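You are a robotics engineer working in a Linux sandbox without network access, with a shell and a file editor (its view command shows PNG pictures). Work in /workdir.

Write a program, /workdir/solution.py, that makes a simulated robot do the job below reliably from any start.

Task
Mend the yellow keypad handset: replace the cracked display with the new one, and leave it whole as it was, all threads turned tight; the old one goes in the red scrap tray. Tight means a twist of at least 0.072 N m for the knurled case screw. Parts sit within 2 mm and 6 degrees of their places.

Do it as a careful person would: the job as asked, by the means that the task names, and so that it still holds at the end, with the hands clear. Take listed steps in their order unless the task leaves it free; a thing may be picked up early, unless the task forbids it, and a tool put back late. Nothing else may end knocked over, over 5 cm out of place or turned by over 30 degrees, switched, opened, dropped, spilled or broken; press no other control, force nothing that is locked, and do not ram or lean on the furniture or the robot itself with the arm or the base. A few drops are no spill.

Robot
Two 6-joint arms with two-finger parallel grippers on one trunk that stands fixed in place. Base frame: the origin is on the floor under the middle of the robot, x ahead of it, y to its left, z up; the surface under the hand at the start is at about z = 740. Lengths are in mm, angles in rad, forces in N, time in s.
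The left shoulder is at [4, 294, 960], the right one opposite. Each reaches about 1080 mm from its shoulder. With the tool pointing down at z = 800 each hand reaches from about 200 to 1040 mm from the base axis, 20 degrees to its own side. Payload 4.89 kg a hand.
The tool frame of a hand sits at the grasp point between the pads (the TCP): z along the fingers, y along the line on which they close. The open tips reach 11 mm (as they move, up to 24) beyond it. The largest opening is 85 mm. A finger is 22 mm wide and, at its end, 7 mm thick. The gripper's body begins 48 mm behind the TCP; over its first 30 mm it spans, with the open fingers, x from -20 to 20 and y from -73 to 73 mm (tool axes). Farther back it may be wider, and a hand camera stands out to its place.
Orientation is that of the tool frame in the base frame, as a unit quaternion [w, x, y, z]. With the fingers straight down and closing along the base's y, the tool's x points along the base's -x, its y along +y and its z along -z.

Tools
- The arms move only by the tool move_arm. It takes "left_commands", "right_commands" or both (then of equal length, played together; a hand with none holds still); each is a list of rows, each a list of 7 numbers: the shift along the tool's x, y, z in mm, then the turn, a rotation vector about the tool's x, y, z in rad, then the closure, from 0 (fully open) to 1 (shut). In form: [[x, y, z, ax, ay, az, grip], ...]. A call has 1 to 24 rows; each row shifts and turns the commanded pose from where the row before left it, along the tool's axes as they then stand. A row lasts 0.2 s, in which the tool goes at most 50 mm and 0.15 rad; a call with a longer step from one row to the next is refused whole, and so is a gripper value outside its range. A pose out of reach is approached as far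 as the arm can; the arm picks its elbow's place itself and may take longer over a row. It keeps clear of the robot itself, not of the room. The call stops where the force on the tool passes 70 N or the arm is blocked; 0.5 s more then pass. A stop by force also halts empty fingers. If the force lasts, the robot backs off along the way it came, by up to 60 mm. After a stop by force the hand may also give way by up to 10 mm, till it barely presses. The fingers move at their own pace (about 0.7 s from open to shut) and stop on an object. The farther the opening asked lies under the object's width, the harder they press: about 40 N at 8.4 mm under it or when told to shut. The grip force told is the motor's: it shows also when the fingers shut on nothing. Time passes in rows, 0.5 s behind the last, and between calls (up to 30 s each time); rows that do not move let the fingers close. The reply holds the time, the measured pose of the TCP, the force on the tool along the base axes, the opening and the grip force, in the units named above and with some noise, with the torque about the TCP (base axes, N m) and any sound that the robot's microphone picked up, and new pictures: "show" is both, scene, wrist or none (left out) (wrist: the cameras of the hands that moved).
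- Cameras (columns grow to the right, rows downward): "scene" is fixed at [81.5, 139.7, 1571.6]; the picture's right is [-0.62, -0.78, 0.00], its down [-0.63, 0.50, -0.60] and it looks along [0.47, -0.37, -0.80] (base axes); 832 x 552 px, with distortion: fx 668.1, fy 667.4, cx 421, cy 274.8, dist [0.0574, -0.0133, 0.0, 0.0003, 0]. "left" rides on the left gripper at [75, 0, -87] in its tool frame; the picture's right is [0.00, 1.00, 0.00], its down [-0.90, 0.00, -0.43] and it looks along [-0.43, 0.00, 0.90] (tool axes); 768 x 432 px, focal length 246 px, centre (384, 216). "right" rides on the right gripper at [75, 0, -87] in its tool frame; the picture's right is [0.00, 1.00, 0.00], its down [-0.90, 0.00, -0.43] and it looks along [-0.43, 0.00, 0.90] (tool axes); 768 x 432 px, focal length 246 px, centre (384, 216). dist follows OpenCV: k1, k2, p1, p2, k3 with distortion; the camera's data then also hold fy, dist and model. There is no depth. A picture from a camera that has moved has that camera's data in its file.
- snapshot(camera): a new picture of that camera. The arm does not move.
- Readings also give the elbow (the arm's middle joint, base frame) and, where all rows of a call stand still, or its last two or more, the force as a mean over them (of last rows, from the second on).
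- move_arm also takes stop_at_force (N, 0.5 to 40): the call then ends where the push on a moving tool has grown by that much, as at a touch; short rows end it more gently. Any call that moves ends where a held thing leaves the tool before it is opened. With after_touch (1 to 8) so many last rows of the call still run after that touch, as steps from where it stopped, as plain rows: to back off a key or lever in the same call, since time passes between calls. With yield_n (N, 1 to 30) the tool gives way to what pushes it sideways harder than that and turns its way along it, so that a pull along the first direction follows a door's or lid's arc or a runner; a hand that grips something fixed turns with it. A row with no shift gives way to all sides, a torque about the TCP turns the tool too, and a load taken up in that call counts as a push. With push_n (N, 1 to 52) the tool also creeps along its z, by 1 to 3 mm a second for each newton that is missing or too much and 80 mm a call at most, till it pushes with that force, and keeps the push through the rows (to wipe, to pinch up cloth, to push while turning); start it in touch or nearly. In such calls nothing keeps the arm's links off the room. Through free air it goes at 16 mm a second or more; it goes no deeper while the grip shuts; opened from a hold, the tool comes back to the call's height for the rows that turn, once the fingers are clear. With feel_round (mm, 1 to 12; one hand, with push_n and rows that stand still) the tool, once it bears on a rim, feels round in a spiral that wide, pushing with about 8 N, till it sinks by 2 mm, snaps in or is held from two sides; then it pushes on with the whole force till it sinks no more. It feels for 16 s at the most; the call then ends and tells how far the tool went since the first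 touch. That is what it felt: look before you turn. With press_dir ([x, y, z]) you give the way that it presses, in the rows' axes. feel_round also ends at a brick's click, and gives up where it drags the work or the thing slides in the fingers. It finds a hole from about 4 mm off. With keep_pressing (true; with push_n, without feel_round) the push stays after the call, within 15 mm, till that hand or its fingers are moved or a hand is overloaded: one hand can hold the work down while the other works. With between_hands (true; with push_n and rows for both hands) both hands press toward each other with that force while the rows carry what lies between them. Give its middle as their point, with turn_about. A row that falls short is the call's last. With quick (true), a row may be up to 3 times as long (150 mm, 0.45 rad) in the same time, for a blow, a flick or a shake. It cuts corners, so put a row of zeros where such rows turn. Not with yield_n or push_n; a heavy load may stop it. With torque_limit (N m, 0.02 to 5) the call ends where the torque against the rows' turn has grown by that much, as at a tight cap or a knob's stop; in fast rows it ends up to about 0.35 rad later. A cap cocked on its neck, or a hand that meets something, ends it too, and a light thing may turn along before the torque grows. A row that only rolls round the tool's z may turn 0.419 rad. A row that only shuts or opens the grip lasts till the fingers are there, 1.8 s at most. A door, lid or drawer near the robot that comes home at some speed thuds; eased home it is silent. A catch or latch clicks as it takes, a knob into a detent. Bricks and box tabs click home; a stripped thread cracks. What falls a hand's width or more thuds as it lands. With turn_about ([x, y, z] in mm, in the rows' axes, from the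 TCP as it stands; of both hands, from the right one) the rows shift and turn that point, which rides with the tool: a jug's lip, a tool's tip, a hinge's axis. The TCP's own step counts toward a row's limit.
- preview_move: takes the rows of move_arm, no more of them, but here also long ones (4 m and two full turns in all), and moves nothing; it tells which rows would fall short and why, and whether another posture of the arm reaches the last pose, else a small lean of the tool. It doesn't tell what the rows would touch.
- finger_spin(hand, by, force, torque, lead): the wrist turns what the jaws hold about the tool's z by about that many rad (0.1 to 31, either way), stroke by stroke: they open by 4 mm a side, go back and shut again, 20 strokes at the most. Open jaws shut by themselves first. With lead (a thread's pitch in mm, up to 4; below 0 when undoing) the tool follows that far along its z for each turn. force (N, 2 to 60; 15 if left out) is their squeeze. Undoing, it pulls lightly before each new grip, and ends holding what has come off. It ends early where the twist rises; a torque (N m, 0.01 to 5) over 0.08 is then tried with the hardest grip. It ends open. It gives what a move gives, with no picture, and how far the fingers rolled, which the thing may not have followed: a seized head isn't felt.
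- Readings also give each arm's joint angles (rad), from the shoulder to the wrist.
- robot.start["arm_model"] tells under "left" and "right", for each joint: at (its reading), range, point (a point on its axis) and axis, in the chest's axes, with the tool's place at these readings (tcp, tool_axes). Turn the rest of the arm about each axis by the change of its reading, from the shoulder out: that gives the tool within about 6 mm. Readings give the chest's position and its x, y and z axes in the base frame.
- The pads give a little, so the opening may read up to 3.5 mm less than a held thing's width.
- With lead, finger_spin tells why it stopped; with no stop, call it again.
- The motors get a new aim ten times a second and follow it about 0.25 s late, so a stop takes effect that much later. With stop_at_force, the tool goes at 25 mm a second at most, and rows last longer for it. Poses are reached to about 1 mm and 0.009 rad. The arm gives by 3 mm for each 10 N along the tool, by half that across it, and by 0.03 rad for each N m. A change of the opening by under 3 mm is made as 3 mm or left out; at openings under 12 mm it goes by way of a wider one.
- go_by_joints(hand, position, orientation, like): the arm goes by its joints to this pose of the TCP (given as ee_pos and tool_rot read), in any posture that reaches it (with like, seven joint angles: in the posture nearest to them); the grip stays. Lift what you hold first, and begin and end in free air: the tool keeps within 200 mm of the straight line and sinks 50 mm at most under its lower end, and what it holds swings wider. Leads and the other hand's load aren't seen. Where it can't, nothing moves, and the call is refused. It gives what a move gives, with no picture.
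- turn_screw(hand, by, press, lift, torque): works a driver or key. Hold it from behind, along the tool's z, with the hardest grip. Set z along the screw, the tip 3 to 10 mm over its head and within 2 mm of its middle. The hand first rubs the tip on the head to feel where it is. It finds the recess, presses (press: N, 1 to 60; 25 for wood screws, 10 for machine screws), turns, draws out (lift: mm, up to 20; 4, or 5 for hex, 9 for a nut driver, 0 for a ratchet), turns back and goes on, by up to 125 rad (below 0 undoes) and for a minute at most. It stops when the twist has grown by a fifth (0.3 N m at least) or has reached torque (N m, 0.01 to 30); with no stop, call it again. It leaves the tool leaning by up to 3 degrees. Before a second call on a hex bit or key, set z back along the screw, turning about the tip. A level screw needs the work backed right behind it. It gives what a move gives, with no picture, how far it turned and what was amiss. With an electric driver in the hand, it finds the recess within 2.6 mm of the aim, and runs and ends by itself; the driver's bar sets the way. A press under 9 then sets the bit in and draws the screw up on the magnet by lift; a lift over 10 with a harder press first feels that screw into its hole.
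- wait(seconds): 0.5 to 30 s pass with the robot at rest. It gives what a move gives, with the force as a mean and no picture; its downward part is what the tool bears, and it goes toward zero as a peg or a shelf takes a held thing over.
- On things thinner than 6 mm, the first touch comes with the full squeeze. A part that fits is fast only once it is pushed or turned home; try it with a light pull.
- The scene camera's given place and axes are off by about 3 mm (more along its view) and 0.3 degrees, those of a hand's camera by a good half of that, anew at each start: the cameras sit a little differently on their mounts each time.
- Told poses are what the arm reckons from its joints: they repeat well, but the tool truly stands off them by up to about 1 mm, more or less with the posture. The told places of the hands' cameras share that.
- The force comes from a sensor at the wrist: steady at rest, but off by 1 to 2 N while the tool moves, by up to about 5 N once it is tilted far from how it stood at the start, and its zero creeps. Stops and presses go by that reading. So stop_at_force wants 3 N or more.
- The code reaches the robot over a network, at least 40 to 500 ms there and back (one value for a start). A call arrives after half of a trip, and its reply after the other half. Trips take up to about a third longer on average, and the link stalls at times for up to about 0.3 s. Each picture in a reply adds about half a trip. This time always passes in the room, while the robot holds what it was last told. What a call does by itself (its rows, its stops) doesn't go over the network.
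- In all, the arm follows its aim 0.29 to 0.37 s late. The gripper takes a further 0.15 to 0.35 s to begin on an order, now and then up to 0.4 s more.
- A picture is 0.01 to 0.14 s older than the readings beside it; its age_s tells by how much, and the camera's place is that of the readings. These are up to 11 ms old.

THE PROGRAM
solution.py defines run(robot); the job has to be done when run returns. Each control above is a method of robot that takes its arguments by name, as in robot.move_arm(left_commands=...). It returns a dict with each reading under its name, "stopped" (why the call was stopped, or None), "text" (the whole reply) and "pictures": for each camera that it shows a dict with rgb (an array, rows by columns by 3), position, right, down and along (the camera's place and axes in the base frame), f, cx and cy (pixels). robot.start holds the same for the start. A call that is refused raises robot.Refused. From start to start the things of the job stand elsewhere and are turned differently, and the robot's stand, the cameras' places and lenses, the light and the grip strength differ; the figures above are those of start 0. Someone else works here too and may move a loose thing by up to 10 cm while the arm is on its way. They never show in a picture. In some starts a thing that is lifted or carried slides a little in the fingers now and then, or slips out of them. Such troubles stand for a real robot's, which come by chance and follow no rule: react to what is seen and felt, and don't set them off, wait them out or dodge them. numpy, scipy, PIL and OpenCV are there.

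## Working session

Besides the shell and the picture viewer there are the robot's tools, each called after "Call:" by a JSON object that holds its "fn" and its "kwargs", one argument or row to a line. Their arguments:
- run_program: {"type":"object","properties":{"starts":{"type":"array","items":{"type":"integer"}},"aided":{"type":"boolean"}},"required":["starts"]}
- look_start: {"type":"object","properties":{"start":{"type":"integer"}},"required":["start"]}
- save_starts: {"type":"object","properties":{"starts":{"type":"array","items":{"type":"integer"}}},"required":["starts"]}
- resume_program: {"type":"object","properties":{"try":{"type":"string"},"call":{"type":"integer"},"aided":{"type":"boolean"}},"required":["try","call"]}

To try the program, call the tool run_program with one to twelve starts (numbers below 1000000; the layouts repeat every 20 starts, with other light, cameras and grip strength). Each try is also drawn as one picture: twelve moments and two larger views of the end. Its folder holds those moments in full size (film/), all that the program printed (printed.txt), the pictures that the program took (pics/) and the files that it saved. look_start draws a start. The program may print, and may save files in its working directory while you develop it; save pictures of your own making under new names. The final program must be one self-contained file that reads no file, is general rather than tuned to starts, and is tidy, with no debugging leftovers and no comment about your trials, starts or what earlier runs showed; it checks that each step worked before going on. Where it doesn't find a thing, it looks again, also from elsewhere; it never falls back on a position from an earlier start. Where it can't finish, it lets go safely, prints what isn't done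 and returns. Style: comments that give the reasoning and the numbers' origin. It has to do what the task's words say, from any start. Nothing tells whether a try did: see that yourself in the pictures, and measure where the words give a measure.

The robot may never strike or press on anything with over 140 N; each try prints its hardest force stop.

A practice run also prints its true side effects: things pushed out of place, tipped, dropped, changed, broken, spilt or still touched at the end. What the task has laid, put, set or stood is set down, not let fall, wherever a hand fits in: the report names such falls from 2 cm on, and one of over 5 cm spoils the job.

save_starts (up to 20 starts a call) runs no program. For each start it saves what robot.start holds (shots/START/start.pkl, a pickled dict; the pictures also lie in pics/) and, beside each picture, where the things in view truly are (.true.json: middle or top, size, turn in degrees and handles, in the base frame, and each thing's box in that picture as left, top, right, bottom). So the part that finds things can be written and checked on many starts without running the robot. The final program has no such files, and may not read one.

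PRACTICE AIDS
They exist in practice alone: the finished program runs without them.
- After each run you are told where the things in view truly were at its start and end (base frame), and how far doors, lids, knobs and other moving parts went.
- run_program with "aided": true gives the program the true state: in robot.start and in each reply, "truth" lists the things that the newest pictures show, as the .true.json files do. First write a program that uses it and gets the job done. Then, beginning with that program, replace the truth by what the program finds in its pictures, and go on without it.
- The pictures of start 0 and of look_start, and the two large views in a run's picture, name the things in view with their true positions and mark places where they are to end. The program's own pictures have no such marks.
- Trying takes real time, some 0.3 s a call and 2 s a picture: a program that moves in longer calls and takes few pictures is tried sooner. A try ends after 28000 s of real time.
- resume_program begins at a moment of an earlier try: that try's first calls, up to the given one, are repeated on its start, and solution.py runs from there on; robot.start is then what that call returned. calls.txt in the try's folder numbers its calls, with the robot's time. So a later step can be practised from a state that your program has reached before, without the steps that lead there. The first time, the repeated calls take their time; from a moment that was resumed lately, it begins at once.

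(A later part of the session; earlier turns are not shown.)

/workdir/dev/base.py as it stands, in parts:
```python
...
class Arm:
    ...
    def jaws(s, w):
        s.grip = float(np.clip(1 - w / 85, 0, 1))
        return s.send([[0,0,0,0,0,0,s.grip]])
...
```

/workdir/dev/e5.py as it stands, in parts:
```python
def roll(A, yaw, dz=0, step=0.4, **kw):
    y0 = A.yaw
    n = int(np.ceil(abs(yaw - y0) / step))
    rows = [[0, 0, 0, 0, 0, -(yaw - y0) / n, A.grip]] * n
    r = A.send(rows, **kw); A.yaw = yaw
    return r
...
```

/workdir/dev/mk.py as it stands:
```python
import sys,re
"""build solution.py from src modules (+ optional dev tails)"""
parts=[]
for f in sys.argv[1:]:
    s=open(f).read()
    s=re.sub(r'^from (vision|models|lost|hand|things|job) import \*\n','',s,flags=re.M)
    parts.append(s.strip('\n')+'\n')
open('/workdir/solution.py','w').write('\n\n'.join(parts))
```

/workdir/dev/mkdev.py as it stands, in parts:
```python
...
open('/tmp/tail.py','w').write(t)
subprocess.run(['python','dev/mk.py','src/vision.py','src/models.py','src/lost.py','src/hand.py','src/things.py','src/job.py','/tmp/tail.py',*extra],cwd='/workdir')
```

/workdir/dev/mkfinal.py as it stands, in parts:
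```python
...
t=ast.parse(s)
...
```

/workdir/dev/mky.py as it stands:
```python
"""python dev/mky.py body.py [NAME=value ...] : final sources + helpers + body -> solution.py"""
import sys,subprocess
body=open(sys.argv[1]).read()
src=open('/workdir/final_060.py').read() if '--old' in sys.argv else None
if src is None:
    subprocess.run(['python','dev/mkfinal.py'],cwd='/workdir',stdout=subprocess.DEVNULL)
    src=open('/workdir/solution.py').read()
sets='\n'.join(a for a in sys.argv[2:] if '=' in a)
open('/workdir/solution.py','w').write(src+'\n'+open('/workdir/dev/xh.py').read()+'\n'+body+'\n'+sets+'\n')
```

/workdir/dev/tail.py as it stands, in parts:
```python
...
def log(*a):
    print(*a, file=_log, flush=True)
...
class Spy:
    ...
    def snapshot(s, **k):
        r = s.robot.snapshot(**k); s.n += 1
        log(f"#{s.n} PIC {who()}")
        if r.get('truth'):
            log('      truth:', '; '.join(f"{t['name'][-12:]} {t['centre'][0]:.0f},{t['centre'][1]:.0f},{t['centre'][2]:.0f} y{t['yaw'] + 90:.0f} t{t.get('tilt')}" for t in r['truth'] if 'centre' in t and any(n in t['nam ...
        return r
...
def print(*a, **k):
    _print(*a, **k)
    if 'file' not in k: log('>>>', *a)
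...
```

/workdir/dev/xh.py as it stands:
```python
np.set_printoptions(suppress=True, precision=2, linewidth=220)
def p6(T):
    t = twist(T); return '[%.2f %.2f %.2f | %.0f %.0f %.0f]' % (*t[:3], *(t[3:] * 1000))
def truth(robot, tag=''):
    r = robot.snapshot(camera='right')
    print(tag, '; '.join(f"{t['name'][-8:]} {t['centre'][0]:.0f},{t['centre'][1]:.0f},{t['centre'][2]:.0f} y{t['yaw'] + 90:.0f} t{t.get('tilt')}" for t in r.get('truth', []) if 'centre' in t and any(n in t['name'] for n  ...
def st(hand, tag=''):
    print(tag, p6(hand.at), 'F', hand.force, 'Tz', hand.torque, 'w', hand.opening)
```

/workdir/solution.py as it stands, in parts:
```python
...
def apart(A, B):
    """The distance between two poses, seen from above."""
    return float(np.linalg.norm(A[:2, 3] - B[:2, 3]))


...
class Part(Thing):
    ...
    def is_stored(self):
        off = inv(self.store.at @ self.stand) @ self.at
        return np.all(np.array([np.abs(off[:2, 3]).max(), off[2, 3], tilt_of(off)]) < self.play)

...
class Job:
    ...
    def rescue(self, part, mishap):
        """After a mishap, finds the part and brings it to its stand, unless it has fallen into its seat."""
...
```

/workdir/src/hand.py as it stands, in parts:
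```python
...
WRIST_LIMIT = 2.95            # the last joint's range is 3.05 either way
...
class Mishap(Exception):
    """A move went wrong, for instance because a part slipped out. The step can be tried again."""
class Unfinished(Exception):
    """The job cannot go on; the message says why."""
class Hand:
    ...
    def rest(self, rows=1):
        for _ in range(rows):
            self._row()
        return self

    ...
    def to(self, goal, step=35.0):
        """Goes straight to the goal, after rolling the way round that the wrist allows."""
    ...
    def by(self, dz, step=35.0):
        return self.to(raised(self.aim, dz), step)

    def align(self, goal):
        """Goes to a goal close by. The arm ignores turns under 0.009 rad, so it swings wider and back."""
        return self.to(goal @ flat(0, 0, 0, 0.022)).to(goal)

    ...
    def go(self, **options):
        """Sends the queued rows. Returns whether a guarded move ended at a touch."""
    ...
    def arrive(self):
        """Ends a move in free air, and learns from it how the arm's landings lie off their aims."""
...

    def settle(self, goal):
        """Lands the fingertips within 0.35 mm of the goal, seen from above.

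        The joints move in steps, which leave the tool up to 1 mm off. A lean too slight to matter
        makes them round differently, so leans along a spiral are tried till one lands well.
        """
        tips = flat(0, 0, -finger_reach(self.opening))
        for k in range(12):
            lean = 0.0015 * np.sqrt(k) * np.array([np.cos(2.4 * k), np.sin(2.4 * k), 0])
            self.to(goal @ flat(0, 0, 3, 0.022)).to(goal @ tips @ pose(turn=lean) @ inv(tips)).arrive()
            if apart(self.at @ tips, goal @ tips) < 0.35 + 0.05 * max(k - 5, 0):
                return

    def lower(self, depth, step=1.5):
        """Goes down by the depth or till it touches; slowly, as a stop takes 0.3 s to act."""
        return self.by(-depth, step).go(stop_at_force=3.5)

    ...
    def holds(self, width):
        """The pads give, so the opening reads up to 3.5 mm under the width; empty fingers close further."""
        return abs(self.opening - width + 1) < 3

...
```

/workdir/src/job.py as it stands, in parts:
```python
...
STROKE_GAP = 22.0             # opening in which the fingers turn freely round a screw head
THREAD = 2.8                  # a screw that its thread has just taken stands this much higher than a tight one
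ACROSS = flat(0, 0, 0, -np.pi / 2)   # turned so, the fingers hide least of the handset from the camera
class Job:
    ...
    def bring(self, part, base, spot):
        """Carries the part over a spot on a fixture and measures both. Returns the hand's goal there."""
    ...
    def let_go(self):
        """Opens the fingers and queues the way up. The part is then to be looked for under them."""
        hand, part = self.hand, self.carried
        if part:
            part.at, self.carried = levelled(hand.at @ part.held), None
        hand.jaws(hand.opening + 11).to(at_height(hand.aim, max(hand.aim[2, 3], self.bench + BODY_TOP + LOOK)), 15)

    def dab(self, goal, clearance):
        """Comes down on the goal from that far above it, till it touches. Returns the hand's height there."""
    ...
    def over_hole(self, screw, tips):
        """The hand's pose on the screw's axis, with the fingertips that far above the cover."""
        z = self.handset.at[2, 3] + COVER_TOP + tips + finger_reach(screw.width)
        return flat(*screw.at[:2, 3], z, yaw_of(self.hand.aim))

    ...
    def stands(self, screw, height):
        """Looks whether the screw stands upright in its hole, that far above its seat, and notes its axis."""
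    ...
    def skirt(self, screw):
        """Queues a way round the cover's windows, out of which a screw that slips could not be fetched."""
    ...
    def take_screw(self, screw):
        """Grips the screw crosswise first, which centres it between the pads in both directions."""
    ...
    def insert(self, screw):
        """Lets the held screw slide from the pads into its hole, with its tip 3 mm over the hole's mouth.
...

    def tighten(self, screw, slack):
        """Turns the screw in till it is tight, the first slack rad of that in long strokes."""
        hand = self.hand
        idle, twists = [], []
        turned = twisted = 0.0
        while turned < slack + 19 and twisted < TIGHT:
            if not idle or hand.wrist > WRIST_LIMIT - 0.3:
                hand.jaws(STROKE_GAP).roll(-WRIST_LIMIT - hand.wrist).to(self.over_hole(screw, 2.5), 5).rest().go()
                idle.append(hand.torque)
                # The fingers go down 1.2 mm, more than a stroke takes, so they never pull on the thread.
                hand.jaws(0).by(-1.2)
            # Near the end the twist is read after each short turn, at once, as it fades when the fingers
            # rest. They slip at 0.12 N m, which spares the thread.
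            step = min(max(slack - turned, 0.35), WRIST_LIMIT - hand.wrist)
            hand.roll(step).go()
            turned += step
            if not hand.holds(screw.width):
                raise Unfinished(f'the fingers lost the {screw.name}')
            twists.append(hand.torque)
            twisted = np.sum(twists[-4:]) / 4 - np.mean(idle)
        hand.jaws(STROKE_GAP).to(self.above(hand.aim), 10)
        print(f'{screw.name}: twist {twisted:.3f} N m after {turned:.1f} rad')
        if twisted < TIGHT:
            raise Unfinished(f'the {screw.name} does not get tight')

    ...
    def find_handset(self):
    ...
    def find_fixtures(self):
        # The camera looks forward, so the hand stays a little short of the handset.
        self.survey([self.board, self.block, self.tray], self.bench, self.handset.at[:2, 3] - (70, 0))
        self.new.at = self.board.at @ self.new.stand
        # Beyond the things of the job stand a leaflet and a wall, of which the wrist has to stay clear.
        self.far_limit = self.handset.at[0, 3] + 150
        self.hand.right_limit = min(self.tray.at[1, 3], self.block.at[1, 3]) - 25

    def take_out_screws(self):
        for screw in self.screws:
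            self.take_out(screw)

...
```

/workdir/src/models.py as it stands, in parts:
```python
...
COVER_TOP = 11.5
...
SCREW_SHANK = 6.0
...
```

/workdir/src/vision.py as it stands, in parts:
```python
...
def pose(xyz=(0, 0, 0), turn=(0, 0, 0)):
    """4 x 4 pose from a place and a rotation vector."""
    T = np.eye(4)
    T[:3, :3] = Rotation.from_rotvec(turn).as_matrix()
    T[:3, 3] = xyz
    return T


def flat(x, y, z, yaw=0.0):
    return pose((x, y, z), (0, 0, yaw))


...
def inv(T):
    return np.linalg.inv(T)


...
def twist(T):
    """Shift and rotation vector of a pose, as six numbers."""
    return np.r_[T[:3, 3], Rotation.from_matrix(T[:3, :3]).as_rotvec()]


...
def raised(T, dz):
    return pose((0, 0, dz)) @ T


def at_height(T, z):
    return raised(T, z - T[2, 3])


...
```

```bash
cd /workdir; grep -n "SCREW\|COVER_TOP\|BODY_TOP\|def finger_reach" -A0 src/models.py src/vision.py | head -30; grep -n "def finger_reach" -A8 src/*.py; grep -n "^COVER_EDGES" -B6 -A8 src/models.py
cat > dev/y_depth.py <<'EOF'
import time, json
LIMIT = 700
_out = open('trials.txt', 'w')
def say(*a):
    _out.write(' '.join(map(str, a)) + '\n'); _out.flush()
def parts(robot):
    r = robot.snapshot(camera='right')
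    return '; '.join(f"{t['name'][:6]} {t['centre'][0]:.0f},{t['centre'][1]:.0f},{t['centre'][2]:.0f} t{t.get('tilt')}" for t in r['truth'] if 'centre' in t and any(n in t['name'] for n in ('cracked', 'cover', 'body', 'case screw', 'earp', 'retainer')))
def retake(job, screw, tips):
    hand = job.hand
    hand.jaws(STROKE_GAP).roll(-WRIST_LIMIT - hand.wrist).to(job.over_hole(screw, 3.2 + tips), 5).rest(3).go()
    zero = hand.force[2]
    hand.jaws(0).by(-1.0).roll(WRIST_LIMIT - hand.wrist).by(1.0).go()
    for k in range(4):
        z0 = hand.at[2, 3]
        hand.jaws(0).roll(-WRIST_LIMIT - hand.wrist).by(4, 2).rest(3).go()
        if hand.force[2] - zero > -1.1 and hand.holds(screw.width):
            job.carried, screw.span = screw, screw.width
            screw.held = flat(0, 0, job.handset.at[2, 3] + COVER_TOP + 3.4 - z0)
            hand.by(6, 3)
            return
        hand.by(-4, 2).jaws(STROKE_GAP).roll(WRIST_LIMIT - hand.wrist).go()
    raise Unfinished('stuck')
def trial(job, screw):
    hand = job.hand
    goal = job.bring(screw, job.handset, raised(screw.seat, SCREW_SHANK) @ ACROSS)
    surface = job.dab(job.handset.at @ flat(0, 7, 0) @ inv(job.handset.at) @ goal, 4)
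    say('surface - expected', round(surface - goal[2, 3], 2), 'F', hand.force, 'held', twist(screw.held)[:3])
    hand.by(4)
    goal = at_height(goal, surface)
    hand.settle(raised(goal, 2.5))
    hand.rest(3).go(); zero = hand.force.copy()
    top = hand.aim.copy()
    for depth in (0.0, 0.4, 0.8, 1.2, 1.6, 2.0, 2.4, 2.8):
        hand.to(at_height(top, surface - depth), 1.5).rest(3).go()
        d, F, off = surface - hand.at[2, 3], hand.force - zero, (hand.at - goal)[:2, 3]
        hand.to(top, 1.5).rest(3).go()
        pull = hand.force[2] - zero[2]
        say('  aim', depth, 'depth %.2f' % d, 'off', off, 'F', F, 'pull %.2f' % pull)
        if pull < -1.2:
            break
    hand.to(at_height(top, surface - 1.5), 1.5).rest().go()
    job.let_go()
    ok = job.stands(screw, THREAD)
    say(ok, parts(job.robot))
    return ok
def run(robot):
    t0 = time.time()
    job = Job(robot)
    job.find_handset(); job.find_fixtures(); job.take_out_screws()
    screw = job.screws[0]
    job.take_screw(screw); job.skirt(screw)
    while trial(job, screw) and time.time() - t0 < LIMIT:
        retake(job, screw, 1.4)
EOF
python dev/mky.py dev/y_depth.py LIMIT=560
```

```text
src/models.py:9:BODY_TOP = 22.0               # above the bench
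src/models.py:10:COVER_TOP = 11.5
src/models.py:11:SCREW_X = (-61.0, 61.0)
src/models.py:12:SCREW_HEAD = 7.1              # height of the knurled head; a screw's origin lies under it
src/models.py:13:SCREW_SHANK = 6.0
src/models.py:14:SCREW_WIDTH = 13.6
src/models.py:15:SCREW_BEVEL = 0.8
src/models.py:16:SCREW_LEAN = 0.84             # the tilt of a screw that rests on its tip and its head's rim
src/models.py:17:HEAD_MIDDLE = flat(0, 0, SCREW_HEAD / 2)
--
src/models.py:21:COVER_EDGES = np.vstack([outline((0, 0, COVER_TOP), (136.1, 58.1), YELLOW, 7.4, wall=COVER_TOP, spacing=3),
src/models.py:22:                         outline((21, 0, COVER_TOP), (39.7, 37.7), YELLOW, hole=True, spacing=3),
src/models.py:23:                         outline((-28, 0, COVER_TOP), (40.4, 39.2), YELLOW, hole=True, spacing=3)])
src/models.py:24:BOSS_EDGES = np.vstack([disc((x, 0, 10), size, colour, hole=hole, spacing=1.2) for x in SCREW_X
--
src/models.py:38:SCREW_EDGES = disc((0, 0, SCREW_HEAD), 13.5, ANY, wall=SCREW_HEAD, spacing=0.7)
--
src/models.py:40:HEAD_EDGES = np.vstack([SCREW_EDGES, disc((0, 0, SCREW_HEAD), 13.5, -YELLOW, spacing=0.7)])
--
src/models.py:50:HANDSET_BOXES = [(0, 0, 0, 136, 58), (0, 0, -13.9, 172, 94), *[(x, 0, 10, 10, 10) for x in SCREW_X],
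--
src/vision.py:78:def finger_reach(opening):
src/vision.py:78:def finger_reach(opening):
src/vision.py-79-    """How far the fingertips stand beyond the TCP: they ride on links 57 mm long."""
src/vision.py-80-    return np.sqrt(57.15 ** 2 - (opening / 2 - 4.9) ** 2) - 32.8
src/vision.py-81-
src/vision.py-82-
src/vision.py-83-# --------------------------------------------------------------------------- edge models
src/vision.py-84-
src/vision.py-85-# Colour differences (weights of R, G, B) that rise across an edge from outside to inside.
src/vision.py-86-LIGHT = np.array([1, 1, 1]) / 3
15-SCREW_BEVEL = 0.8
16-SCREW_LEAN = 0.84             # the tilt of a screw that rests on its tip and its head's rim
17-HEAD_MIDDLE = flat(0, 0, SCREW_HEAD / 2)
18-
19-CRADLE_EDGES = np.vstack([outline((0, 0, -13.9), (171.9, 93.9), -ORANGE, 6.3, spacing=4)]
20-                         + [disc((x, y, -12.9), 6, PALE, spacing=2) for x in (-79, 79) for y in (-40, 40)])
21:COVER_EDGES = np.vstack([outline((0, 0, COVER_TOP), (136.1, 58.1), YELLOW, 7.4, wall=COVER_TOP, spacing=3),
22-                         outline((21, 0, COVER_TOP), (39.7, 37.7), YELLOW, hole=True, spacing=3),
23-                         outline((-28, 0, COVER_TOP), (40.4, 39.2), YELLOW, hole=True, spacing=3)])
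24-BOSS_EDGES = np.vstack([disc((x, 0, 10), size, colour, hole=hole, spacing=1.2) for x in SCREW_X
25-                        for size, colour, hole in ((10.2, YELLOW, False), (3.9, LIGHT, True))])
26-SHELL_EDGES = np.vstack([outline((0, 0, 0), (136, 58.1), ORANGE, 7.4, wall=10, spacing=4), BOSS_EDGES])
27-BODY_EDGES = np.vstack([SHELL_EDGES, outline((0, 0, 0.2), (102, 46.1), GREEN, 2, spacing=3)])
28-RETAINER_EDGES = np.vstack([outline((0, 0, 5.2), (106.5, 50.2), ANY, 2, spacing=3),
29-                            outline((21, 0, 5.2), (39.8, 37.7), ANY, hole=True, spacing=3)])
```

Call:
{"fn": "run_program", "kwargs": {
  "starts": [125,122],
  "aided": true
}}

```text
start 125: the program ran to its end; ended at 524 s after 221 calls; force stops 0; side effects: none; picture: runs/067_start125/film.png
truly, at the start (base frame, mm): new display middle [484.0, -98.0, 754.0], turned -90.0 degrees; display retainer middle [635.0, -210.0, 765.0], turned -90.0 degrees; keypad middle [607.0, -210.0, 771.0], turned -90.0 degrees; yellow front cover middle [635.0, -210.0, 768.0], turned -90.0 degrees; knurled case screw middle [574.0, -210.0, 774.0], turned -90.0 degrees; knurled case screw middle [696.0, -210.0, 774.0], turned -90.0 degrees; cracked display middle [655.0, -210.0, 764.0], turned -90.0 degrees; red scrap tray top [675.0, -390.0, 744.0], turned -90.0 degrees; screw block middle [535.0, -360.0, 746.0], turned -90.0 degrees; zoom camera middle [570.0, 159.0, 754.0], turned -90.0 degrees; processor shield middle [515.0, 159.0, 754.0], turned -90.0 degrees; spares board middle [584.0, -38.0, 749.0], turned -90.0 degrees; wide camera middle [570.0, 211.0, 754.0], turned -90.0 degrees; vibration motor middle [515.0, 211.0, 755.0], turned -90.0 degrees; module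 bracket middle [690.0, 159.0, 754.0], turned -90.0 degrees; lens ring middle [625.0, 211.0, 754.0], turned -90.0 degrees
truly, at the end (base frame, mm): new display middle [484.0, -98.0, 754.0], turned -90.0 degrees; display retainer middle [635.0, -210.0, 765.0], turned -90.0 degrees; keypad middle [607.0, -211.0, 771.0], turned -90.0 degrees; earpiece capsule middle [682.0, -210.0, 769.0], turned -90.0 degrees; yellow front cover middle [635.0, -210.0, 768.0], turned -90.0 degrees; knurled case screw middle [574.0, -210.0, 778.0], turned -39.0 degrees; knurled case screw middle [535.0, -340.0, 753.0], turned -36.0 degrees; cracked display middle [655.0, -210.0, 764.0], turned -90.0 degrees; red scrap tray top [675.0, -390.0, 744.0], turned -90.0 degrees; handset body middle [635.0, -210.0, 762.0], turned -90.0 degrees; screw block middle [535.0, -360.0, 746.0], turned -90.0 degrees; spares board middle [584.0, -38.0, 749.0], turned -90.0 degrees; red scrap tray middle [675.0, -390.0, 751.0], turned -90.0 degrees; repair leaflet middle [877.0, -307.0, 873.0], turned -90.0 degrees; speaker module middle [515.0, 315.0, 755.0], turned -90.0 degrees; charging port module middle [515.0, 263.0, 755.0], turned -90.0 degrees

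start 122: the program ran to its end; ended at 528 s after 207 calls; force stops 0; side effects: none; picture: runs/067_start122/film.png
truly, at the start (base frame, mm): new display middle [560.0, -123.0, 754.0], turned -88.0 degrees; display retainer middle [685.0, -260.0, 765.0], turned -90.0 degrees; keypad middle [657.0, -260.0, 771.0], turned -90.0 degrees; yellow front cover middle [685.0, -260.0, 768.0], turned -90.0 degrees; knurled case screw middle [624.0, -260.0, 774.0], turned -90.0 degrees; knurled case screw middle [746.0, -260.0, 774.0], turned -90.0 degrees; cracked display middle [705.0, -260.0, 764.0], turned -90.0 degrees; red scrap tray top [725.0, -440.0, 744.0], turned -90.0 degrees; processor shield middle [565.0, 109.0, 754.0], turned -90.0 degrees; zoom camera middle [620.0, 109.0, 754.0], turned -90.0 degrees; vibration motor middle [565.0, 161.0, 755.0], turned -90.0 degrees; screw block middle [585.0, -410.0, 746.0], turned -90.0 degrees; wide camera middle [620.0, 161.0, 754.0], turned -90.0 degrees; lens ring middle [675.0, 161.0, 754.0], turned -90.0 degrees; spares board middle [658.0, -59.0, 749.0], turned -88.0 degrees; charging port module middle [565.0, 213.0, 755.0], turned -90.0 degrees
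truly, at the end (base frame, mm): new display middle [560.0, -123.0, 754.0], turned -88.0 degrees; display retainer middle [685.0, -260.0, 765.0], turned -90.0 degrees; keypad middle [658.0, -261.0, 771.0], turned -90.0 degrees; earpiece capsule middle [733.0, -260.0, 769.0], turned -90.0 degrees; yellow front cover middle [686.0, -260.0, 768.0], turned -90.0 degrees; knurled case screw middle [624.0, -260.0, 778.0], turned -56.0 degrees; knurled case screw middle [585.0, -390.0, 753.0], turned -30.0 degrees; cracked display middle [705.0, -260.0, 764.0], turned -90.0 degrees; red scrap tray top [725.0, -440.0, 744.0], turned -90.0 degrees; handset body middle [685.0, -260.0, 762.0], turned -90.0 degrees; screw block middle [585.0, -410.0, 746.0], turned -90.0 degrees; red scrap tray middle [725.0, -440.0, 751.0], turned -90.0 degrees; spares board middle [658.0, -59.0, 749.0], turned -88.0 degrees; repair leaflet middle [939.0, -292.0, 873.0], turned -87.0 degrees; speaker module middle [565.0, 265.0, 755.0], turned -90.0 degrees; charging port module middle [565.0, 213.0, 755.0], turned -90.0 degrees
```

```bash
cd /workdir; cp final_060.py solution.py; cat runs/067_start*/trials.txt
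```

```text
surface - expected -0.91 F [ 0.27 -0.77  2.89] held [ -0.03   0.19 -25.75]
  aim 0.0 depth -0.40 off [ 0.15 -0.08] F [-0.42 -0.53  0.19] pull -0.39
  aim 0.4 depth 0.00 off [0.25 0.02] F [-0.4   0.03 -0.33] pull -0.73
  aim 0.8 depth 0.80 off [0.35 0.12] F [-0.77 -0.02 -0.39] pull -1.38
True displa 685,-260,765 t0; earpie 732,-260,769 t0; yellow 685,-260,768 t0; knurle 624,-260,778 t0; knurle 585,-390,753 t0; cracke 705,-260,764 t0; handse 685,-260,762 t0
surface - expected -0.7 F [ 0.51 -0.84  3.11] held [ -0.31  -0.24 -25.64]
  aim 0.0 depth 0.30 off [0.4  0.27] F [-0.13  0.44  0.31] pull 0.05
  aim 0.4 depth 0.80 off [0.1  0.27] F [-0.11 -0.24  0.17] pull -0.43
  aim 0.8 depth 0.80 off [0.4  0.07] F [ 0.26 -0.18  0.26] pull -0.50
  aim 1.2 depth 1.40 off [-0.2   0.17] F [-0.21 -0.16 -0.28] pull -1.93
True displa 685,-260,765 t0; earpie 733,-260,769 t0; yellow 686,-260,768 t0; knurle 624,-260,778 t0; knurle 585,-390,753 t0; cracke 705,-260,764 t0; handse 685,-260,762 t0
surface - expected -0.0 F [-0.11 -1.38  2.98] held [ -0.25   0.26 -25.24]
  aim 0.0 depth -0.10 off [0.1  0.17] F [-0.3   0.38  0.27] pull -0.29
  aim 0.4 depth 0.00 off [0.1  0.17] F [-0.3   0.34  0.1 ] pull -0.07
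  aim 0.8 depth 0.80 off [0.1  0.27] F [-0.5  0.1  0.3] pull -0.59
  aim 1.2 depth 0.80 off [-0.1   0.27] F [-0.45  0.13  0.32] pull 0.04
  aim 1.6 depth 1.90 off [-0.    0.17] F [-0.15 -0.45  0.04] pull -1.64
True displa 685,-260,765 t0; earpie 732,-260,769 t0; yellow 685,-260,768 t0; knurle 624,-260,778 t0; knurle 585,-390,753 t0; cracke 705,-260,764 t0; handse 685,-260,762 t0
surface - expected -0.0 F [ 0.3  -0.6   3.66] held [ -0.24   0.24 -25.54]
  aim 0.0 depth 0.10 off [-0.39  0.05] F [0.72 0.59 0.52] pull 0.31
  aim 0.4 depth 0.00 off [ 0.21 -0.25] F [ 0.36 -0.14  0.41] pull -0.20
  aim 0.8 depth 0.60 off [ 0.01 -0.25] F [ 0.02 -0.11  0.23] pull -0.11
  aim 1.2 depth 1.00 off [-0.09 -0.25] F [0.23 0.17 0.23] pull -0.12
  aim 1.6 depth 1.70 off [-0.09 -0.05] F [-0.21  0.25  0.43] pull -1.23
True displa 685,-260,765 t0; earpie 732,-260,769 t0; yellow 685,-260,768 t0; knurle 624,-260,778 t0; knurle 585,-390,753 t0; cracke 705,-260,764 t0; handse 685,-260,762 t0
surface - expected -0.6 F [ 0.64 -1.02  3.34] held [ -0.29   0.31 -24.94]
  aim 0.0 depth -0.30 off [0.23 0.38] F [-0.2  -0.31 -0.03] pull -0.47
  aim 0.4 depth 0.60 off [-0.07  0.18] F [-0.9  -0.33 -0.57] pull -0.44
  aim 0.8 depth 0.70 off [0.23 0.28] F [-0.18 -0.65 -0.31] pull -0.35
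  aim 1.2 depth 1.80 off [-0.17  0.38] F [ 0.03 -0.25 -0.1 ] pull -2.32
True displa 686,-260,765 t0; earpie 733,-260,769 t0; yellow 686,-260,768 t0; knurle 625,-260,778 t0; knurle 585,-390,753 t0; cracke 705,-260,764 t0; handse 685,-260,762 t0
surface - expected 0.1 F [ 0.54 -1.71  3.42] held [ -0.49   0.19 -25.14]
  aim 0.0 depth -0.10 off [ 0.37 -0.11] F [ 0.03  0.58 -0.06] pull -0.49
  aim 0.4 depth 0.90 off [0.07 0.09] F [ 0.04  0.99 -0.45] pull -2.23
True displa 685,-260,765 t0; earpie 733,-260,769 t0; yellow 686,-260,768 t0; knurle 624,-260,778 t0; knurle 585,-390,753 t0; cracke 705,-260,764 t0; handse 685,-260,762 t0
surface - expected -0.71 F [-0.35 -0.55  2.73] held [  0.14  -0.05 -25.25]
  aim 0.0 depth -0.20 off [0.04 0.09] F [-0.45 -0.88 -0.4 ] pull 0.13
  aim 0.4 depth 0.60 off [ 0.34 -0.11] F [-0.24 -0.91 -0.45] pull 0.08
  aim 0.8 depth 0.60 off [ 0.24 -0.01] F [-0.49 -0.25 -0.24] pull 0.33
  aim 1.2 depth 1.50 off [ 0.34 -0.01] F [-0.11 -0.44  0.1 ] pull -2.15
True displa 635,-210,765 t0; earpie 682,-210,769 t0; yellow 635,-210,768 t0; knurle 574,-210,778 t0; knurle 535,-340,753 t0; cracke 655,-210,764 t0; handse 635,-210,762 t0
surface - expected -0.4 F [-0.1  -1.23  2.81] held [  0.23   0.01 -24.94]
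  aim 0.0 depth 0.00 off [0.03 0.25] F [-0.05 -0.01 -0.1 ] pull -0.06
  aim 0.4 depth 0.40 off [0.03 0.05] F [ 0.77  0.06 -0.06] pull -0.17
  aim 0.8 depth 1.20 off [0.13 0.15] F [ 0.43  0.23 -0.22] pull -1.74
True displa 635,-210,765 t0; earpie 682,-210,769 t0; yellow 635,-210,768 t0; knurle 574,-210,778 t0; knurle 535,-340,753 t0; cracke 655,-210,764 t0; handse 635,-210,762 t0
surface - expected -0.0 F [-0.06 -0.46  2.39] held [ -0.58  -0.19 -25.24]
  aim 0.0 depth -0.30 off [-0.28 -0.04] F [-0.12 -0.69 -0.35] pull -0.49
  aim 0.4 depth 0.20 off [-0.08  0.16] F [ 0.62  0.13 -0.06] pull -0.49
  aim 0.8 depth 0.60 off [-0.08  0.06] F [-0.13  0.06  0.06] pull -0.56
  aim 1.2 depth 1.50 off [0.32 0.16] F [ 1.27  0.14 -0.33] pull -1.06
  aim 1.6 depth 1.40 off [ 0.22 -0.44] F [-0.03  0.34  0.12] pull -0.53
  aim 2.0 depth 1.80 off [-0.08 -0.04] F [-0.32 -0.11  0.85] pull -0.37
  aim 2.4 depth 1.80 off [-0.08 -0.24] F [-0.52 -0.22  0.36] pull -0.22
  aim 2.8 depth 2.10 off [ 0.12 -0.34] F [-0.14 -0.2   1.72] pull -0.22
True displa 635,-210,765 t0; earpie 681,-210,769 t0; yellow 635,-210,768 t0; knurle 574,-210,778 t0; knurle 535,-340,753 t0; cracke 655,-210,764 t0; handse 635,-210,762 t0
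surface - expected 0.1 F [ 0.28 -1.19  2.62] held [ -0.83  -0.08 -25.24]
  aim 0.0 depth -0.10 off [-0.02 -0.19] F [-0.2  -0.17 -0.07] pull 0.11
  aim 0.4 depth 0.40 off [0.18 0.11] F [ 0.49 -0.02  0.8 ] pull 0.63
  aim 0.8 depth 0.90 off [-0.32  0.41] F [ 1.15 -0.31  0.41] pull -0.06
  aim 1.2 depth 1.00 off [-0.02  0.21] F [-0.16 -0.45  0.02] pull 0.04
  aim 1.6 depth 1.50 off [0.38 0.21] F [ 1.12 -0.22 -0.51] pull 0.12
  aim 2.0 depth 2.00 off [-0.02  0.31] F [-0.41 -0.39  0.32] pull 0.31
  aim 2.4 depth 2.20 off [0.08 0.31] F [0.27 0.   1.56] pull -0.07
  aim 2.8 depth 2.30 off [-0.22  0.41] F [-0.46 -0.28  1.48] pull -0.33
True displa 634,-210,765 t0; earpie 681,-210,769 t0; yellow 635,-210,768 t0; knurle 574,-210,778 t0; knurle 535,-340,753 t0; cracke 655,-210,764 t0; handse 635,-210,762 t0
surface - expected -0.1 F [ 0.01 -0.75  2.94] held [ -0.44   0.07 -24.54]
  aim 0.0 depth -0.30 off [ 0.12 -0.  ] F [-0.37 -0.34  0.  ] pull 0.06
  aim 0.4 depth 0.30 off [ 0.22 -0.1 ] F [-0.98 -0.12 -0.13] pull -0.27
  aim 0.8 depth 0.30 off [ 0.32 -0.  ] F [-0.45 -0.37 -0.47] pull -0.29
  aim 1.2 depth 1.60 off [0.02 0.4 ] F [ 0.09 -0.24 -0.42] pull -2.02
True displa 635,-210,765 t0; earpie 682,-210,769 t0; yellow 635,-210,768 t0; knurle 574,-210,778 t0; knurle 535,-340,753 t0; cracke 655,-210,764 t0; handse 635,-210,762 t0
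surface - expected -0.0 F [ 0.44 -0.55  2.81] held [ -0.43  -0.17 -25.04]
  aim 0.0 depth -0.20 off [-0.46  0.44] F [0.2  0.6  0.11] pull 0.37
  aim 0.4 depth 0.40 off [-0.26  0.14] F [0.47 0.1  0.03] pull -0.10
  aim 0.8 depth 0.70 off [-0.06  0.24] F [ 0.5  -0.43 -0.26] pull 0.12
  aim 1.2 depth 0.90 off [-0.06  0.54] F [ 0.36 -0.88 -0.6 ] pull 0.02
  aim 1.6 depth 1.70 off [0.04 0.54] F [ 0.16 -0.04 -0.49] pull -2.57
True displa 635,-210,765 t0; earpie 682,-210,769 t0; yellow 635,-210,768 t0; knurle 574,-210,778 t0; knurle 535,-340,753 t0; cracke 655,-210,764 t0; handse 635,-210,762 t0
```

```bash
cd /workdir; cmp solution.py final_060.py && echo final in place; for d in src_bak_025 src_bak_034 src_bak_047 src_bak_052; do echo "== $d"; grep -n "def insert" -A28 $d/job.py | awk '/def /&&NR>1{exit}{print}' | cut -c1-170; done; for b in $(ls runs | cut -d_ -f1 | sort -u); do n=$(ls -d runs/${b}_* | wc -l); k=$(grep -l "opened again" runs/${b}_*/printed.txt 2>/dev/null | wc -l); [ $n -gt 3 ] && echo -n "$b:$k/$n "; done; echo
```

```text
final in place
== src_bak_025
== src_bak_034
== src_bak_047
448:    def insert(self, screw):
449-        """Lets the held screw slide from the pads into its hole, with its tip right over the hole's mouth.
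450-
451-        If it were still gripped when the thread takes it, it would jerk the light handset into line,
452-        and the loose parts inside would jump their ribs.
453-        """
454-        goal = self.bring(screw, self.handset, raised(screw.seat, SCREW_SHANK + 0.3) @ ACROSS)
455-        print('   insert', twist(screw.held)[:3])
456-        if np.hypot(*screw.held[:2, 3]) > 0.9:
457-            raise Mishap(f'the {screw.name} has slid in the fingers')
458-        self.hand.settle(goal)
459-        self.let_go()
460-
== src_bak_052
448:    def insert(self, screw):
449-        """Lets the held screw slide from the pads into its hole, with its tip right over the hole's mouth.
450-
451-        If it were still gripped when the thread takes it, it would jerk the light handset into line,
452-        and the loose parts inside would jump their ribs.
453-        """
454-        goal = self.bring(screw, self.handset, raised(screw.seat, SCREW_SHANK + 0.3) @ ACROSS)
455-        log('   insert', twist(screw.held)[:3])
456-        if np.hypot(*screw.held[:2, 3]) > 0.9:
457-            raise Mishap(f'the {screw.name} has slid in the fingers')
458-        self.hand.settle(goal)
459-        self.let_go()
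460-
019:0/4 026:0/12 047:0/12 051:0/12 052:0/12 054:0/4 055:0/6 056:0/4 057:0/12 059:0/12 060:0/12 061:0/8 066:0/12 
```

```bash
cd /workdir; ls runs | awk -F_ '{a[$1]=a[$1]" "$2} END{for(k in a) print k":"a[k]}' | sort | sed 's/start//g' | tr '\n' ';' | cut -c1-1500; echo; ls src_bak_025 src_bak_034; grep -n "def fasten\|def put_screw\|def seat_screw\|def enter" -A26 src_bak_034/job.py | cut -c1-160 | head -90; for f in runs/026_*/printed.txt; do echo $f $(grep -i "stopped\|not done\|again" $f | cut -c1-150 | head -2); done
```

```text
002: 0;003: 0;004: 0;005: 0;006: 0;007: 0;008: 0;009: 1;010: 2;011: 22;012: 22;013: 22;014: 22;015: 22;016: 22;017: 22;018: 22;019: 23 24 25 26;020: 23 27;021: 27;022: 27;023: 27;024: 27;025: 27;026: 28 29 30 31 32 33 34 35 36 37 38 39;027: 37;028: 37;029: 37;030: 37;031: 37;032: 37;033: 34;034: 34;035: 34;036: 34;037: 34;038: 34;039: 34;040: 34;041: 34;042: 34;043: 34;044: 34;045: 37;046: 34;047: 40 41 42 43 44 45 46 47 48 49 52 56;048: 52;049: 52;050: 52;051: 60 61 62 63 64 65 66 67 68 69 70 71;052: 60 61 62 63 64 65 66 67 68 69 70 71;053: 60;054: 72 73 74 75;055: 76 77 78 79 80 81;056: 82 83 84 85;057: 86 87 88 89 90 91 92 93 94 95 96 97;058: 97;059: 100 101 102 103 104 105 106 107 108 97 98 99;060: 109 110 111 112 113 114 115 116 117 118 119 120;061: 121 122 123 124 125 126 127 128;062: 125;063: 125;064: 125;065: 125;066: 104 110 113 116 117 118 121 122 123 125 127 52;067: 122 125;

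src_bak_025:
hand.py
job.py
models.py
vision.py

src_bak_034:
hand.py
job.py
models.py
vision.py
366:    def enter(self, screw, base, spot):
367-        """Puts the held screw's tip into the hole at the spot."""
368-        gripped = screw.held
369-        self.bring(screw, base, spot)
370-        # A picture cannot tell a slide downward from one sideways; a touch beside the hole can.
371-        on_hole = raised(base.at @ spot, SCREW_SHANK)
372-        surface = self.dab(on_hole @ flat(0, 7, 0) @ inv(gripped), 5)
373-        seen, screw.held = screw.held, at_height(gripped, on_hole[2, 3] - surface)
374-        print('   enter', twist(gripped)[:3], twist(seen)[:3], twist(screw.held)[:3])
375-        if apart(seen, gripped) > 1.4 or abs(screw.held[2, 3] - gripped[2, 3]) > 1.4:
376-            self.bring(screw, base, spot)
377-            if base is self.handset and apart(screw.held, gripped) > 1.4:
378-                raise Mishap(f'the {screw.name} has slid off the wrist\'s axis')
379-        # The holes take a tip that is 0.5 mm off. A screw that has tipped in the pads points along them.
380-        misses = [(0, 0), (0.8, 0), (-0.8, 0), (0, 0.8), (0, -0.8)]
381-        if base is self.block:
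382-            misses += [(1.6, 0), (-1.6, 0), (2.4, 0), (-2.4, 0), (3.2, 0), (-3.2, 0)]
383-        for dx, dy in misses:
384-            goal = at_height(base.at @ spot @ flat(dx, dy, 0) @ inv(screw.held), surface)
385-            if self.dab(goal, 3) < surface - 1.5:
386-                return
387-        raise Mishap(f'the {screw.name} does not find its hole')
388-
389-    def park(self, screw):
390-        """Stands the held screw in its hole in the block."""
391-        spot = flat(0, 20 * np.sign(screw.seat[0, 3]), 12)
392-        for _ in range(3):
--
450:    def fasten(self, screw):
451-        for _ in range(4):
452-            try:
453-                self.take_screw(screw)
454-                self.enter(screw, self.handset, screw.seat)
455-                break
456-            except Mishap as mishap:
457-                print(f'{screw.name}: {mishap}')
458-                if self.carried and self.holds(screw):
459-                    self.park(screw)
460-                else:
461-                    self.let_go()
462-        else:
463-            raise Unfinished(f'the {screw.name} would not go into its hole')
464-        twisted = self.tighten(screw)
465-        head = screw.at @ flat(0, 0, SCREW_HEAD)
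466-        proud = self.feel_height(head) - head[2, 3]
467-        print(f'{screw.name}: twist {twisted:.3f} N m, head {proud:+.1f} mm against before')
468-        if twisted < TIGHT or proud > 1.0:
469-            raise Unfinished(f'the {screw.name} is not home and tight')
470-
471-    # ----------------------------------------------------------------------- the steps
472-
473-    def find_handset(self):
474-        Hand(self.robot, 'left').to(flat(450, 300, 1060)).arrive()
475-        for _ in range(3):
476-            self.survey([self.handset], BENCH + BODY_TOP)
--
518:    def fasten_screws(self):
519-        for screw in self.screws:
520-            self.fasten(screw)
521-
522-    def steps(self):
523-        return [('find and measure the handset', self.find_handset),
524-                ('find spares board, screw block and scrap tray', self.find_fixtures),
525-                ('take out the case screws', self.take_out_screws),
526-                ('lift off cover and retainer', self.open_case),
527-                ('put the cracked display in the scrap tray', self.scrap_old_display),
528-                ('fit the new display', self.fit_new_display),
529-                ('put back retainer, keypad and earpiece', self.fit_retainer),
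530-                ('put back the cover', self.fit_cover),
531-                ('turn the case screws tight', self.fasten_screws)]
532-
533-    def withdraw(self):
534-        """Sets down whatever is still held, and takes the hand up and clear."""
535-        hand = self.hand
536-        hand.go()
537-        self.set_down()
538-        hand.to(at_height(hand.aim, max(hand.aim[2, 3], self.bench + 200))).arrive()
539-
540-
541-def run(robot):
542-    job = Job(robot)
543-    steps = job.steps()
544-    try:
runs/026_start28/printed.txt lower screw: twist 0.094 N m, head -0.0 mm against before upper screw: twist 0.118 N m, head -0.1 mm against before
runs/026_start29/printed.txt lower screw: twist 0.105 N m, head -0.0 mm against before upper screw: twist 0.099 N m, head -0.3 mm against before
runs/026_start30/printed.txt lower screw: stopped in row 6 (right hand): the held thing left the tool; the commanded pose is now the measured one lower screw: twist 0.111 N m, head -0.0 mm against before
runs/026_start31/printed.txt lower screw: twist 0.096 N m, head +0.1 mm against before upper screw: twist 0.107 N m, head +0.2 mm against before
runs/026_start32/printed.txt lower screw: stopped in row 21 (right hand): the arm was blocked (hand on something outside); the commanded pose is now the measured one lower screw: stopped in row 4 (right hand): the force on the tool passed its limit at 97 N (the readings are from after the stop); the commanded pose
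runs/026_start33/printed.txt lower screw: twist 0.099 N m, head -0.1 mm against before upper screw: twist 0.097 N m, head -0.0 mm against before
runs/026_start34/printed.txt lower screw: twist 0.093 N m, head -0.0 mm against before upper screw: twist 0.094 N m, head +0.1 mm against before
runs/026_start35/printed.txt lower screw: twist 0.106 N m, head +0.5 mm against before upper screw: twist 0.096 N m, head +0.0 mm against before
runs/026_start36/printed.txt lower screw: stopped in row 21 (right hand): the force on the tool passed its limit at 98 N (the readings are from after the stop); the commanded pose lower screw: stopped in row 4 (right hand): the force on the tool passed its limit at 70 N (the readings are from after the stop); the commanded pose
runs/026_start37/printed.txt lower screw: twist 0.107 N m, head +0.4 mm against before stopped: the upper screw would not go into its hole. Not done: turn the case screws tight
runs/026_start38/printed.txt lower screw: twist 0.107 N m, head -0.2 mm against before upper screw: twist 0.117 N m, head -0.2 mm against before
runs/026_start39/printed.txt lower screw: twist 0.096 N m, head +0.1 mm against before upper screw: twist 0.101 N m, head +0.1 mm against before
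```

```bash
cd /workdir; cp -r src src_bak_060; grep -n "settle" src/*.py; python - <<'EOF'
s=open('src/job.py').read()
old=s[s.index('    def insert(self, screw):'):s.index('    def tighten(self')]
new='''    def insert(self, screw):
        """Feels the held screw's tip half a millimetre into the cover's hole, and lets it slide on from there.

        Let go above the hole, it bounces off the rim if it is 0.6 mm out. Still gripped 0.9 mm down, where
        the thread takes it, it may jerk the light handset so that the loose parts inside jump their ribs.
        """
        hand = self.hand
        goal = self.bring(screw, self.handset, raised(screw.seat, SCREW_SHANK) @ ACROSS)
        if np.hypot(*screw.held[:2, 3]) > 0.9:
            raise Mishap('it has slid in the fingers')
        # A touch beside the hole gives the hand's height with the tip level with its mouth.
        surface, tip = self.dab(goal @ flat(7, 0, 0), 4), screw.held @ flat(0, 0, -SCREW_SHANK)
        log('   insert', twist(screw.held)[:3], surface - goal[2, 3])
        if abs(surface - goal[2, 3]) > 2:
            raise Mishap('it has slid in the fingers')
        hand.by(3).to(at_height(goal, surface + 3)).arrive()
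        # The joints move in steps, so a landing lies up to 0.5 mm off its aim. A lean too slight to matter
        # makes them round differently each time. From the fifth landing on, the aim also spirals outward.
        for k in range(40):
            way = np.array([np.cos(2.4 * k), np.sin(2.4 * k), 0])
            aim = goal @ tip @ pose(0.2 * np.sqrt(max(k - 3, 0)) * way, 0.0015 * np.sqrt(k) * way) @ inv(tip)
            hand.align(at_height(aim, surface + 2.5)).to(at_height(aim, surface - 0.35), 1.5).rest(2).go()
            log('   landing', k, (inv(goal @ tip) @ hand.at @ tip)[:2, 3], surface - hand.at[2, 3], hand.force)
            if hand.at[2, 3] < surface - 0.25:
                return self.let_go()
            hand.by(3)
        raise Mishap('it does not find its hole')

'''
open('src/job.py','w').write(s.replace(old,new))
s=open('src/hand.py').read()
old=s[s.index('    def settle(self'):s.index('    def lower(self')]
open('src/hand.py','w').write(s.replace(old,''))
EOF
cat dev/mkfinal.py; cat dev/mkdev.py
```

```text
src/hand.py:124:    def settle(self, goal):
src/job.py:182:        # Which end is which is settled now, and the opened handset would not show it.
src/job.py:565:        self.hand.settle(goal)
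"""build the final solution.py: the src modules without their log lines"""
import re,subprocess
subprocess.run(['python','dev/mk.py',*[f'src/{m}.py' for m in ('vision','models','lost','hand','things','job')]],cwd='/workdir')
s=open('/workdir/solution.py').read()
s=re.sub(r'^ *log\(.*\)\n','',s,flags=re.M)
open('/workdir/solution.py','w').write(s)
for i,l in enumerate(s.split('\n'),1):
    if len(l)>120: print('long',i,len(l),l.strip()[:60])
assert 'log(' not in s.replace('np.log(','')
import ast
t=ast.parse(s)
names=[n.id for n in ast.walk(t) if isinstance(n,ast.Name) and isinstance(n.ctx,ast.Load)]+[n.attr for n in ast.walk(t) if isinstance(n,ast.Attribute) and isinstance(n.ctx,ast.Load)]
for n in ast.walk(t):
    if isinstance(n,(ast.FunctionDef,ast.ClassDef)) and n.name not in names and not n.name.startswith('__'): print('unused def',n.name)
    if isinstance(n,ast.Name) and isinstance(n.ctx,ast.Store) and n.id not in names and n.id!='_': print('unused name',n.id)
    if isinstance(n,ast.Attribute) and isinstance(n.ctx,ast.Store) and n.attr not in names: print('unused attr',n.attr)
for f in ast.walk(t):
    if isinstance(f,ast.FunctionDef):
        loads={n.id for n in ast.walk(f) if isinstance(n,ast.Name) and isinstance(n.ctx,ast.Load)}
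        st={n.id for n in ast.walk(f) if isinstance(n,ast.Name) and isinstance(n.ctx,ast.Store)}|{a.arg for a in f.args.args}
        nl={x for n in ast.walk(f) if isinstance(n,ast.Nonlocal) for x in n.names}
        if st-loads-nl-{'_','self'}: print('unused in',f.name,st-loads-nl-{'_','self'})
print(len(s.split('\n')),'lines')
"""python dev/mkdev.py [run call [laststep]] [extra.py]"""
import sys,subprocess,glob,pickle
a=sys.argv[1:]; extra=[x for x in a if x.endswith('.py')]; a=[x for x in a if not x.endswith('.py')]
t=open('/workdir/dev/tail.py').read()
if a:
    f=glob.glob(f'/workdir/runs/{a[0]}/**/state_{a[1]}.pkl',recursive=True)[0]
    t=t.replace('RESUME = None',f'RESUME = ({a[0]!r}, {a[1]}, {a[2] if len(a)>2 else None})\nSTATE = {open(f,"rb").read()!r}')
open('/tmp/tail.py','w').write(t)
subprocess.run(['python','dev/mk.py','src/vision.py','src/models.py','src/lost.py','src/hand.py','src/things.py','src/job.py','/tmp/tail.py',*extra],cwd='/workdir')
```

```bash
cd /workdir; cat > dev/mkz.py <<'EOF'
"""python dev/mkz.py body.py [NAME=value ...] : sources with their log lines + helpers + body -> solution.py"""
import sys,subprocess
subprocess.run(['python','dev/mk.py',*[f'src/{m}.py' for m in ('vision','models','lost','hand','things','job')]],cwd='/workdir',stdout=subprocess.DEVNULL)
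src=open('/workdir/solution.py').read().replace('surface - 0.35','surface - DEPTH')
sets='\n'.join(a for a in sys.argv[2:] if '=' in a)
open('/workdir/solution.py','w').write(src+'\n'+open('/workdir/dev/xh.py').read()+'\n'+open(sys.argv[1]).read()+'\n'+sets+'\n')
EOF
cat > dev/y_feel.py <<'EOF'
import time, json, traceback
DEPTHS = (0.35, 0.35, 0.35, 1.6)
DEPTH = 0.35
RADS = (0, 0, 1.0)
LIMIT = 1500
_out = open('trials.txt', 'w')
_logs = []
def log(*a):
    _logs.append([np.round(x, 2).tolist() if not isinstance(x, str) else x.strip() for x in a])
def say(**k):
    _out.write(json.dumps(k) + '\n'); _out.flush()
class Spy:
    def __init__(self, robot): self._r, self.truths = robot, []
    def __getattr__(self, n): return getattr(self._r, n)
    def snapshot(self, **k):
        r = self._r.snapshot(**k); self.truths.append(r['truth']); return r
def parts(truth):
    return {t['name'][:9]: (*t['centre'], t['tilt']) for t in truth if 'centre' in t and any(n in t['name'] for n in ('cracked', 'cover', 'body', 'earp', 'retainer', 'keypad'))}
def retake(job, screw, tips=1.4):
    hand = job.hand
    hand.jaws(STROKE_GAP).roll(-WRIST_LIMIT - hand.wrist).to(job.over_hole(screw, 3.2 + tips), 5).rest(3).go()
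    zero = hand.force[2]
    hand.jaws(0).by(-1.0).roll(WRIST_LIMIT - hand.wrist).by(1.0).go()
    for k in range(6):
        z0 = hand.at[2, 3]
        hand.jaws(0).roll(-WRIST_LIMIT - hand.wrist).by(4, 2).rest(4).go()
        if hand.force[2] - zero > -1.0 and hand.holds(screw.width):
            job.carried, screw.span = screw, screw.width
            screw.held = flat(0, 0, job.handset.at[2, 3] + COVER_TOP + 3.1 - z0)
            hand.by(6, 3)
            return
        hand.by(-4, 2).jaws(STROKE_GAP).roll(WRIST_LIMIT - hand.wrist).go()
    raise Unfinished('stuck')
def trial(job, screw, rng, seat):
    global DEPTH
    DEPTH = float(rng.choice(DEPTHS))
    a = rng.uniform(0, 2 * np.pi); off = float(rng.choice(RADS)) * np.sqrt(rng.uniform()) * np.array([np.cos(a), np.sin(a)])
    screw.seat = seat @ flat(*off, 0)
    _logs.clear(); job.robot.truths.clear(); t = time.time()
    try:
        job.insert(screw)
    except Mishap as m:
        say(insert_mishap=str(m), off=off.round(2).tolist(), logs=_logs); raise
    finally:
        screw.seat = seat
    before = parts(job.robot.truths[-1])
    seen = job.stands(screw, THREAD)
    truth = job.robot.truths[-1]
    c = [t for t in truth if 'case screw' in t['name'] and 'centre' in t and apart(flat(*t['centre']), screw.twin.at) > 8]
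    ok = bool(c) and apart(flat(*c[0]['centre']), screw.at) < 2 and c[0]['tilt'] < 4
    say(ok=bool(ok), seen=bool(seen), depth=DEPTH, x=seat[0, 3], off=off.round(2).tolist(), true=[(t['centre'], t['tilt']) for t in c], before=before, after=parts(truth), logs=_logs, t=round(time.time() - T0))
    return ok, c
def run(robot):
    global T0
    T0 = time.time()
    job = Job(Spy(robot))
    rng = np.random.default_rng(int(robot.start['pictures']['scene']['rgb'].sum()) + int(T0))
    job.find_handset(); job.find_fixtures(); job.take_out_screws()
    seats = [s.seat for s in job.screws]
    for screw, seat in list(zip(job.screws, seats))[::int(rng.choice((1, -1)))]:
        try:
            stored = True
            while time.time() - T0 < LIMIT:
                try:
                    if stored:
                        job.take_screw(screw); job.skirt(screw)
                    else:
                        retake(job, screw)
                    ok, c = trial(job, screw, rng, seat)
                    stored = False
                    if not ok:
                        if not c or c[0]['centre'][2] < 700: break
                        screw.at = flat(*c[0]['centre'])
                        raise Mishap('missed')
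                except Mishap as m:
                    say(mishap=str(m))
                    job.rescue(screw, None); stored = screw.is_stored()
        except Unfinished as m:
            say(unfinished=str(m))
            job.let_go(); job.hand.go()
    job.hand.to(flat(400, -400, 1100)).go()
EOF
cat > dev/an_feel.py <<'EOF'
import json,glob,sys,numpy as np
R=[]
for pat in sys.argv[1:]:
  for f in sorted(glob.glob(f'/workdir/runs/{pat}/trials.txt')):
    rs=[json.loads(l) for l in open(f)]
    tr=[r for r in rs if 'ok' in r]
    for i,r in enumerate(tr):
        r['run']=f.split('/')[-2]+f'#{i}'; L=[l for l in r['logs'] if l[0]=='landing']; r['n']=len(L); r['last']=L[-1]; r['L']=L
        r['moved']={k:np.array(r['after'][k])-r['before'][k] for k in r['after'] if k in r['before']}
        r['jump']={k:v.tolist() for k,v in r['moved'].items() if np.abs(v[:2]).max()>1.5 or abs(v[2])>0.9 or abs(v[3])>1}
    R+=tr
    print(f.split('/')[-2],len(tr),'miss',sum(not r['ok'] for r in tr),[str(list(r.values())[0])[:34] for r in rs if 'ok' not in r][:5])
for name,sel in (('exact',[r for r in R if r['depth']<1 and not any(r['off'])]),('off',[r for r in R if r['depth']<1 and any(r['off'])]),('deep',[r for r in R if r['depth']>1])):
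    if sel: print(name,len(sel),'miss',sum(not r['ok'] for r in sel),'jump',sum(bool(r['jump']) for r in sel),'unseen',sum(r['ok'] and not r['seen'] for r in sel),'tries',np.bincount([r['n'] for r in sel]),'final depth hist',np.histogram([r['last'][3] for r in sel],[0,.35,.55,.75,.95,1.3,9])[0])
for r in R:
    if not r['ok'] or r['jump']: print(r['run'],'ok',r['ok'],'d',r['depth'],'x',r['x'],'off',r['off'],r['last'][1:],r['true'],r['jump'])
EOF
python dev/mkz.py dev/y_feel.py LIMIT=700; python -c "import ast;ast.parse(open('solution.py').read())"
```

```text
(no output)
```

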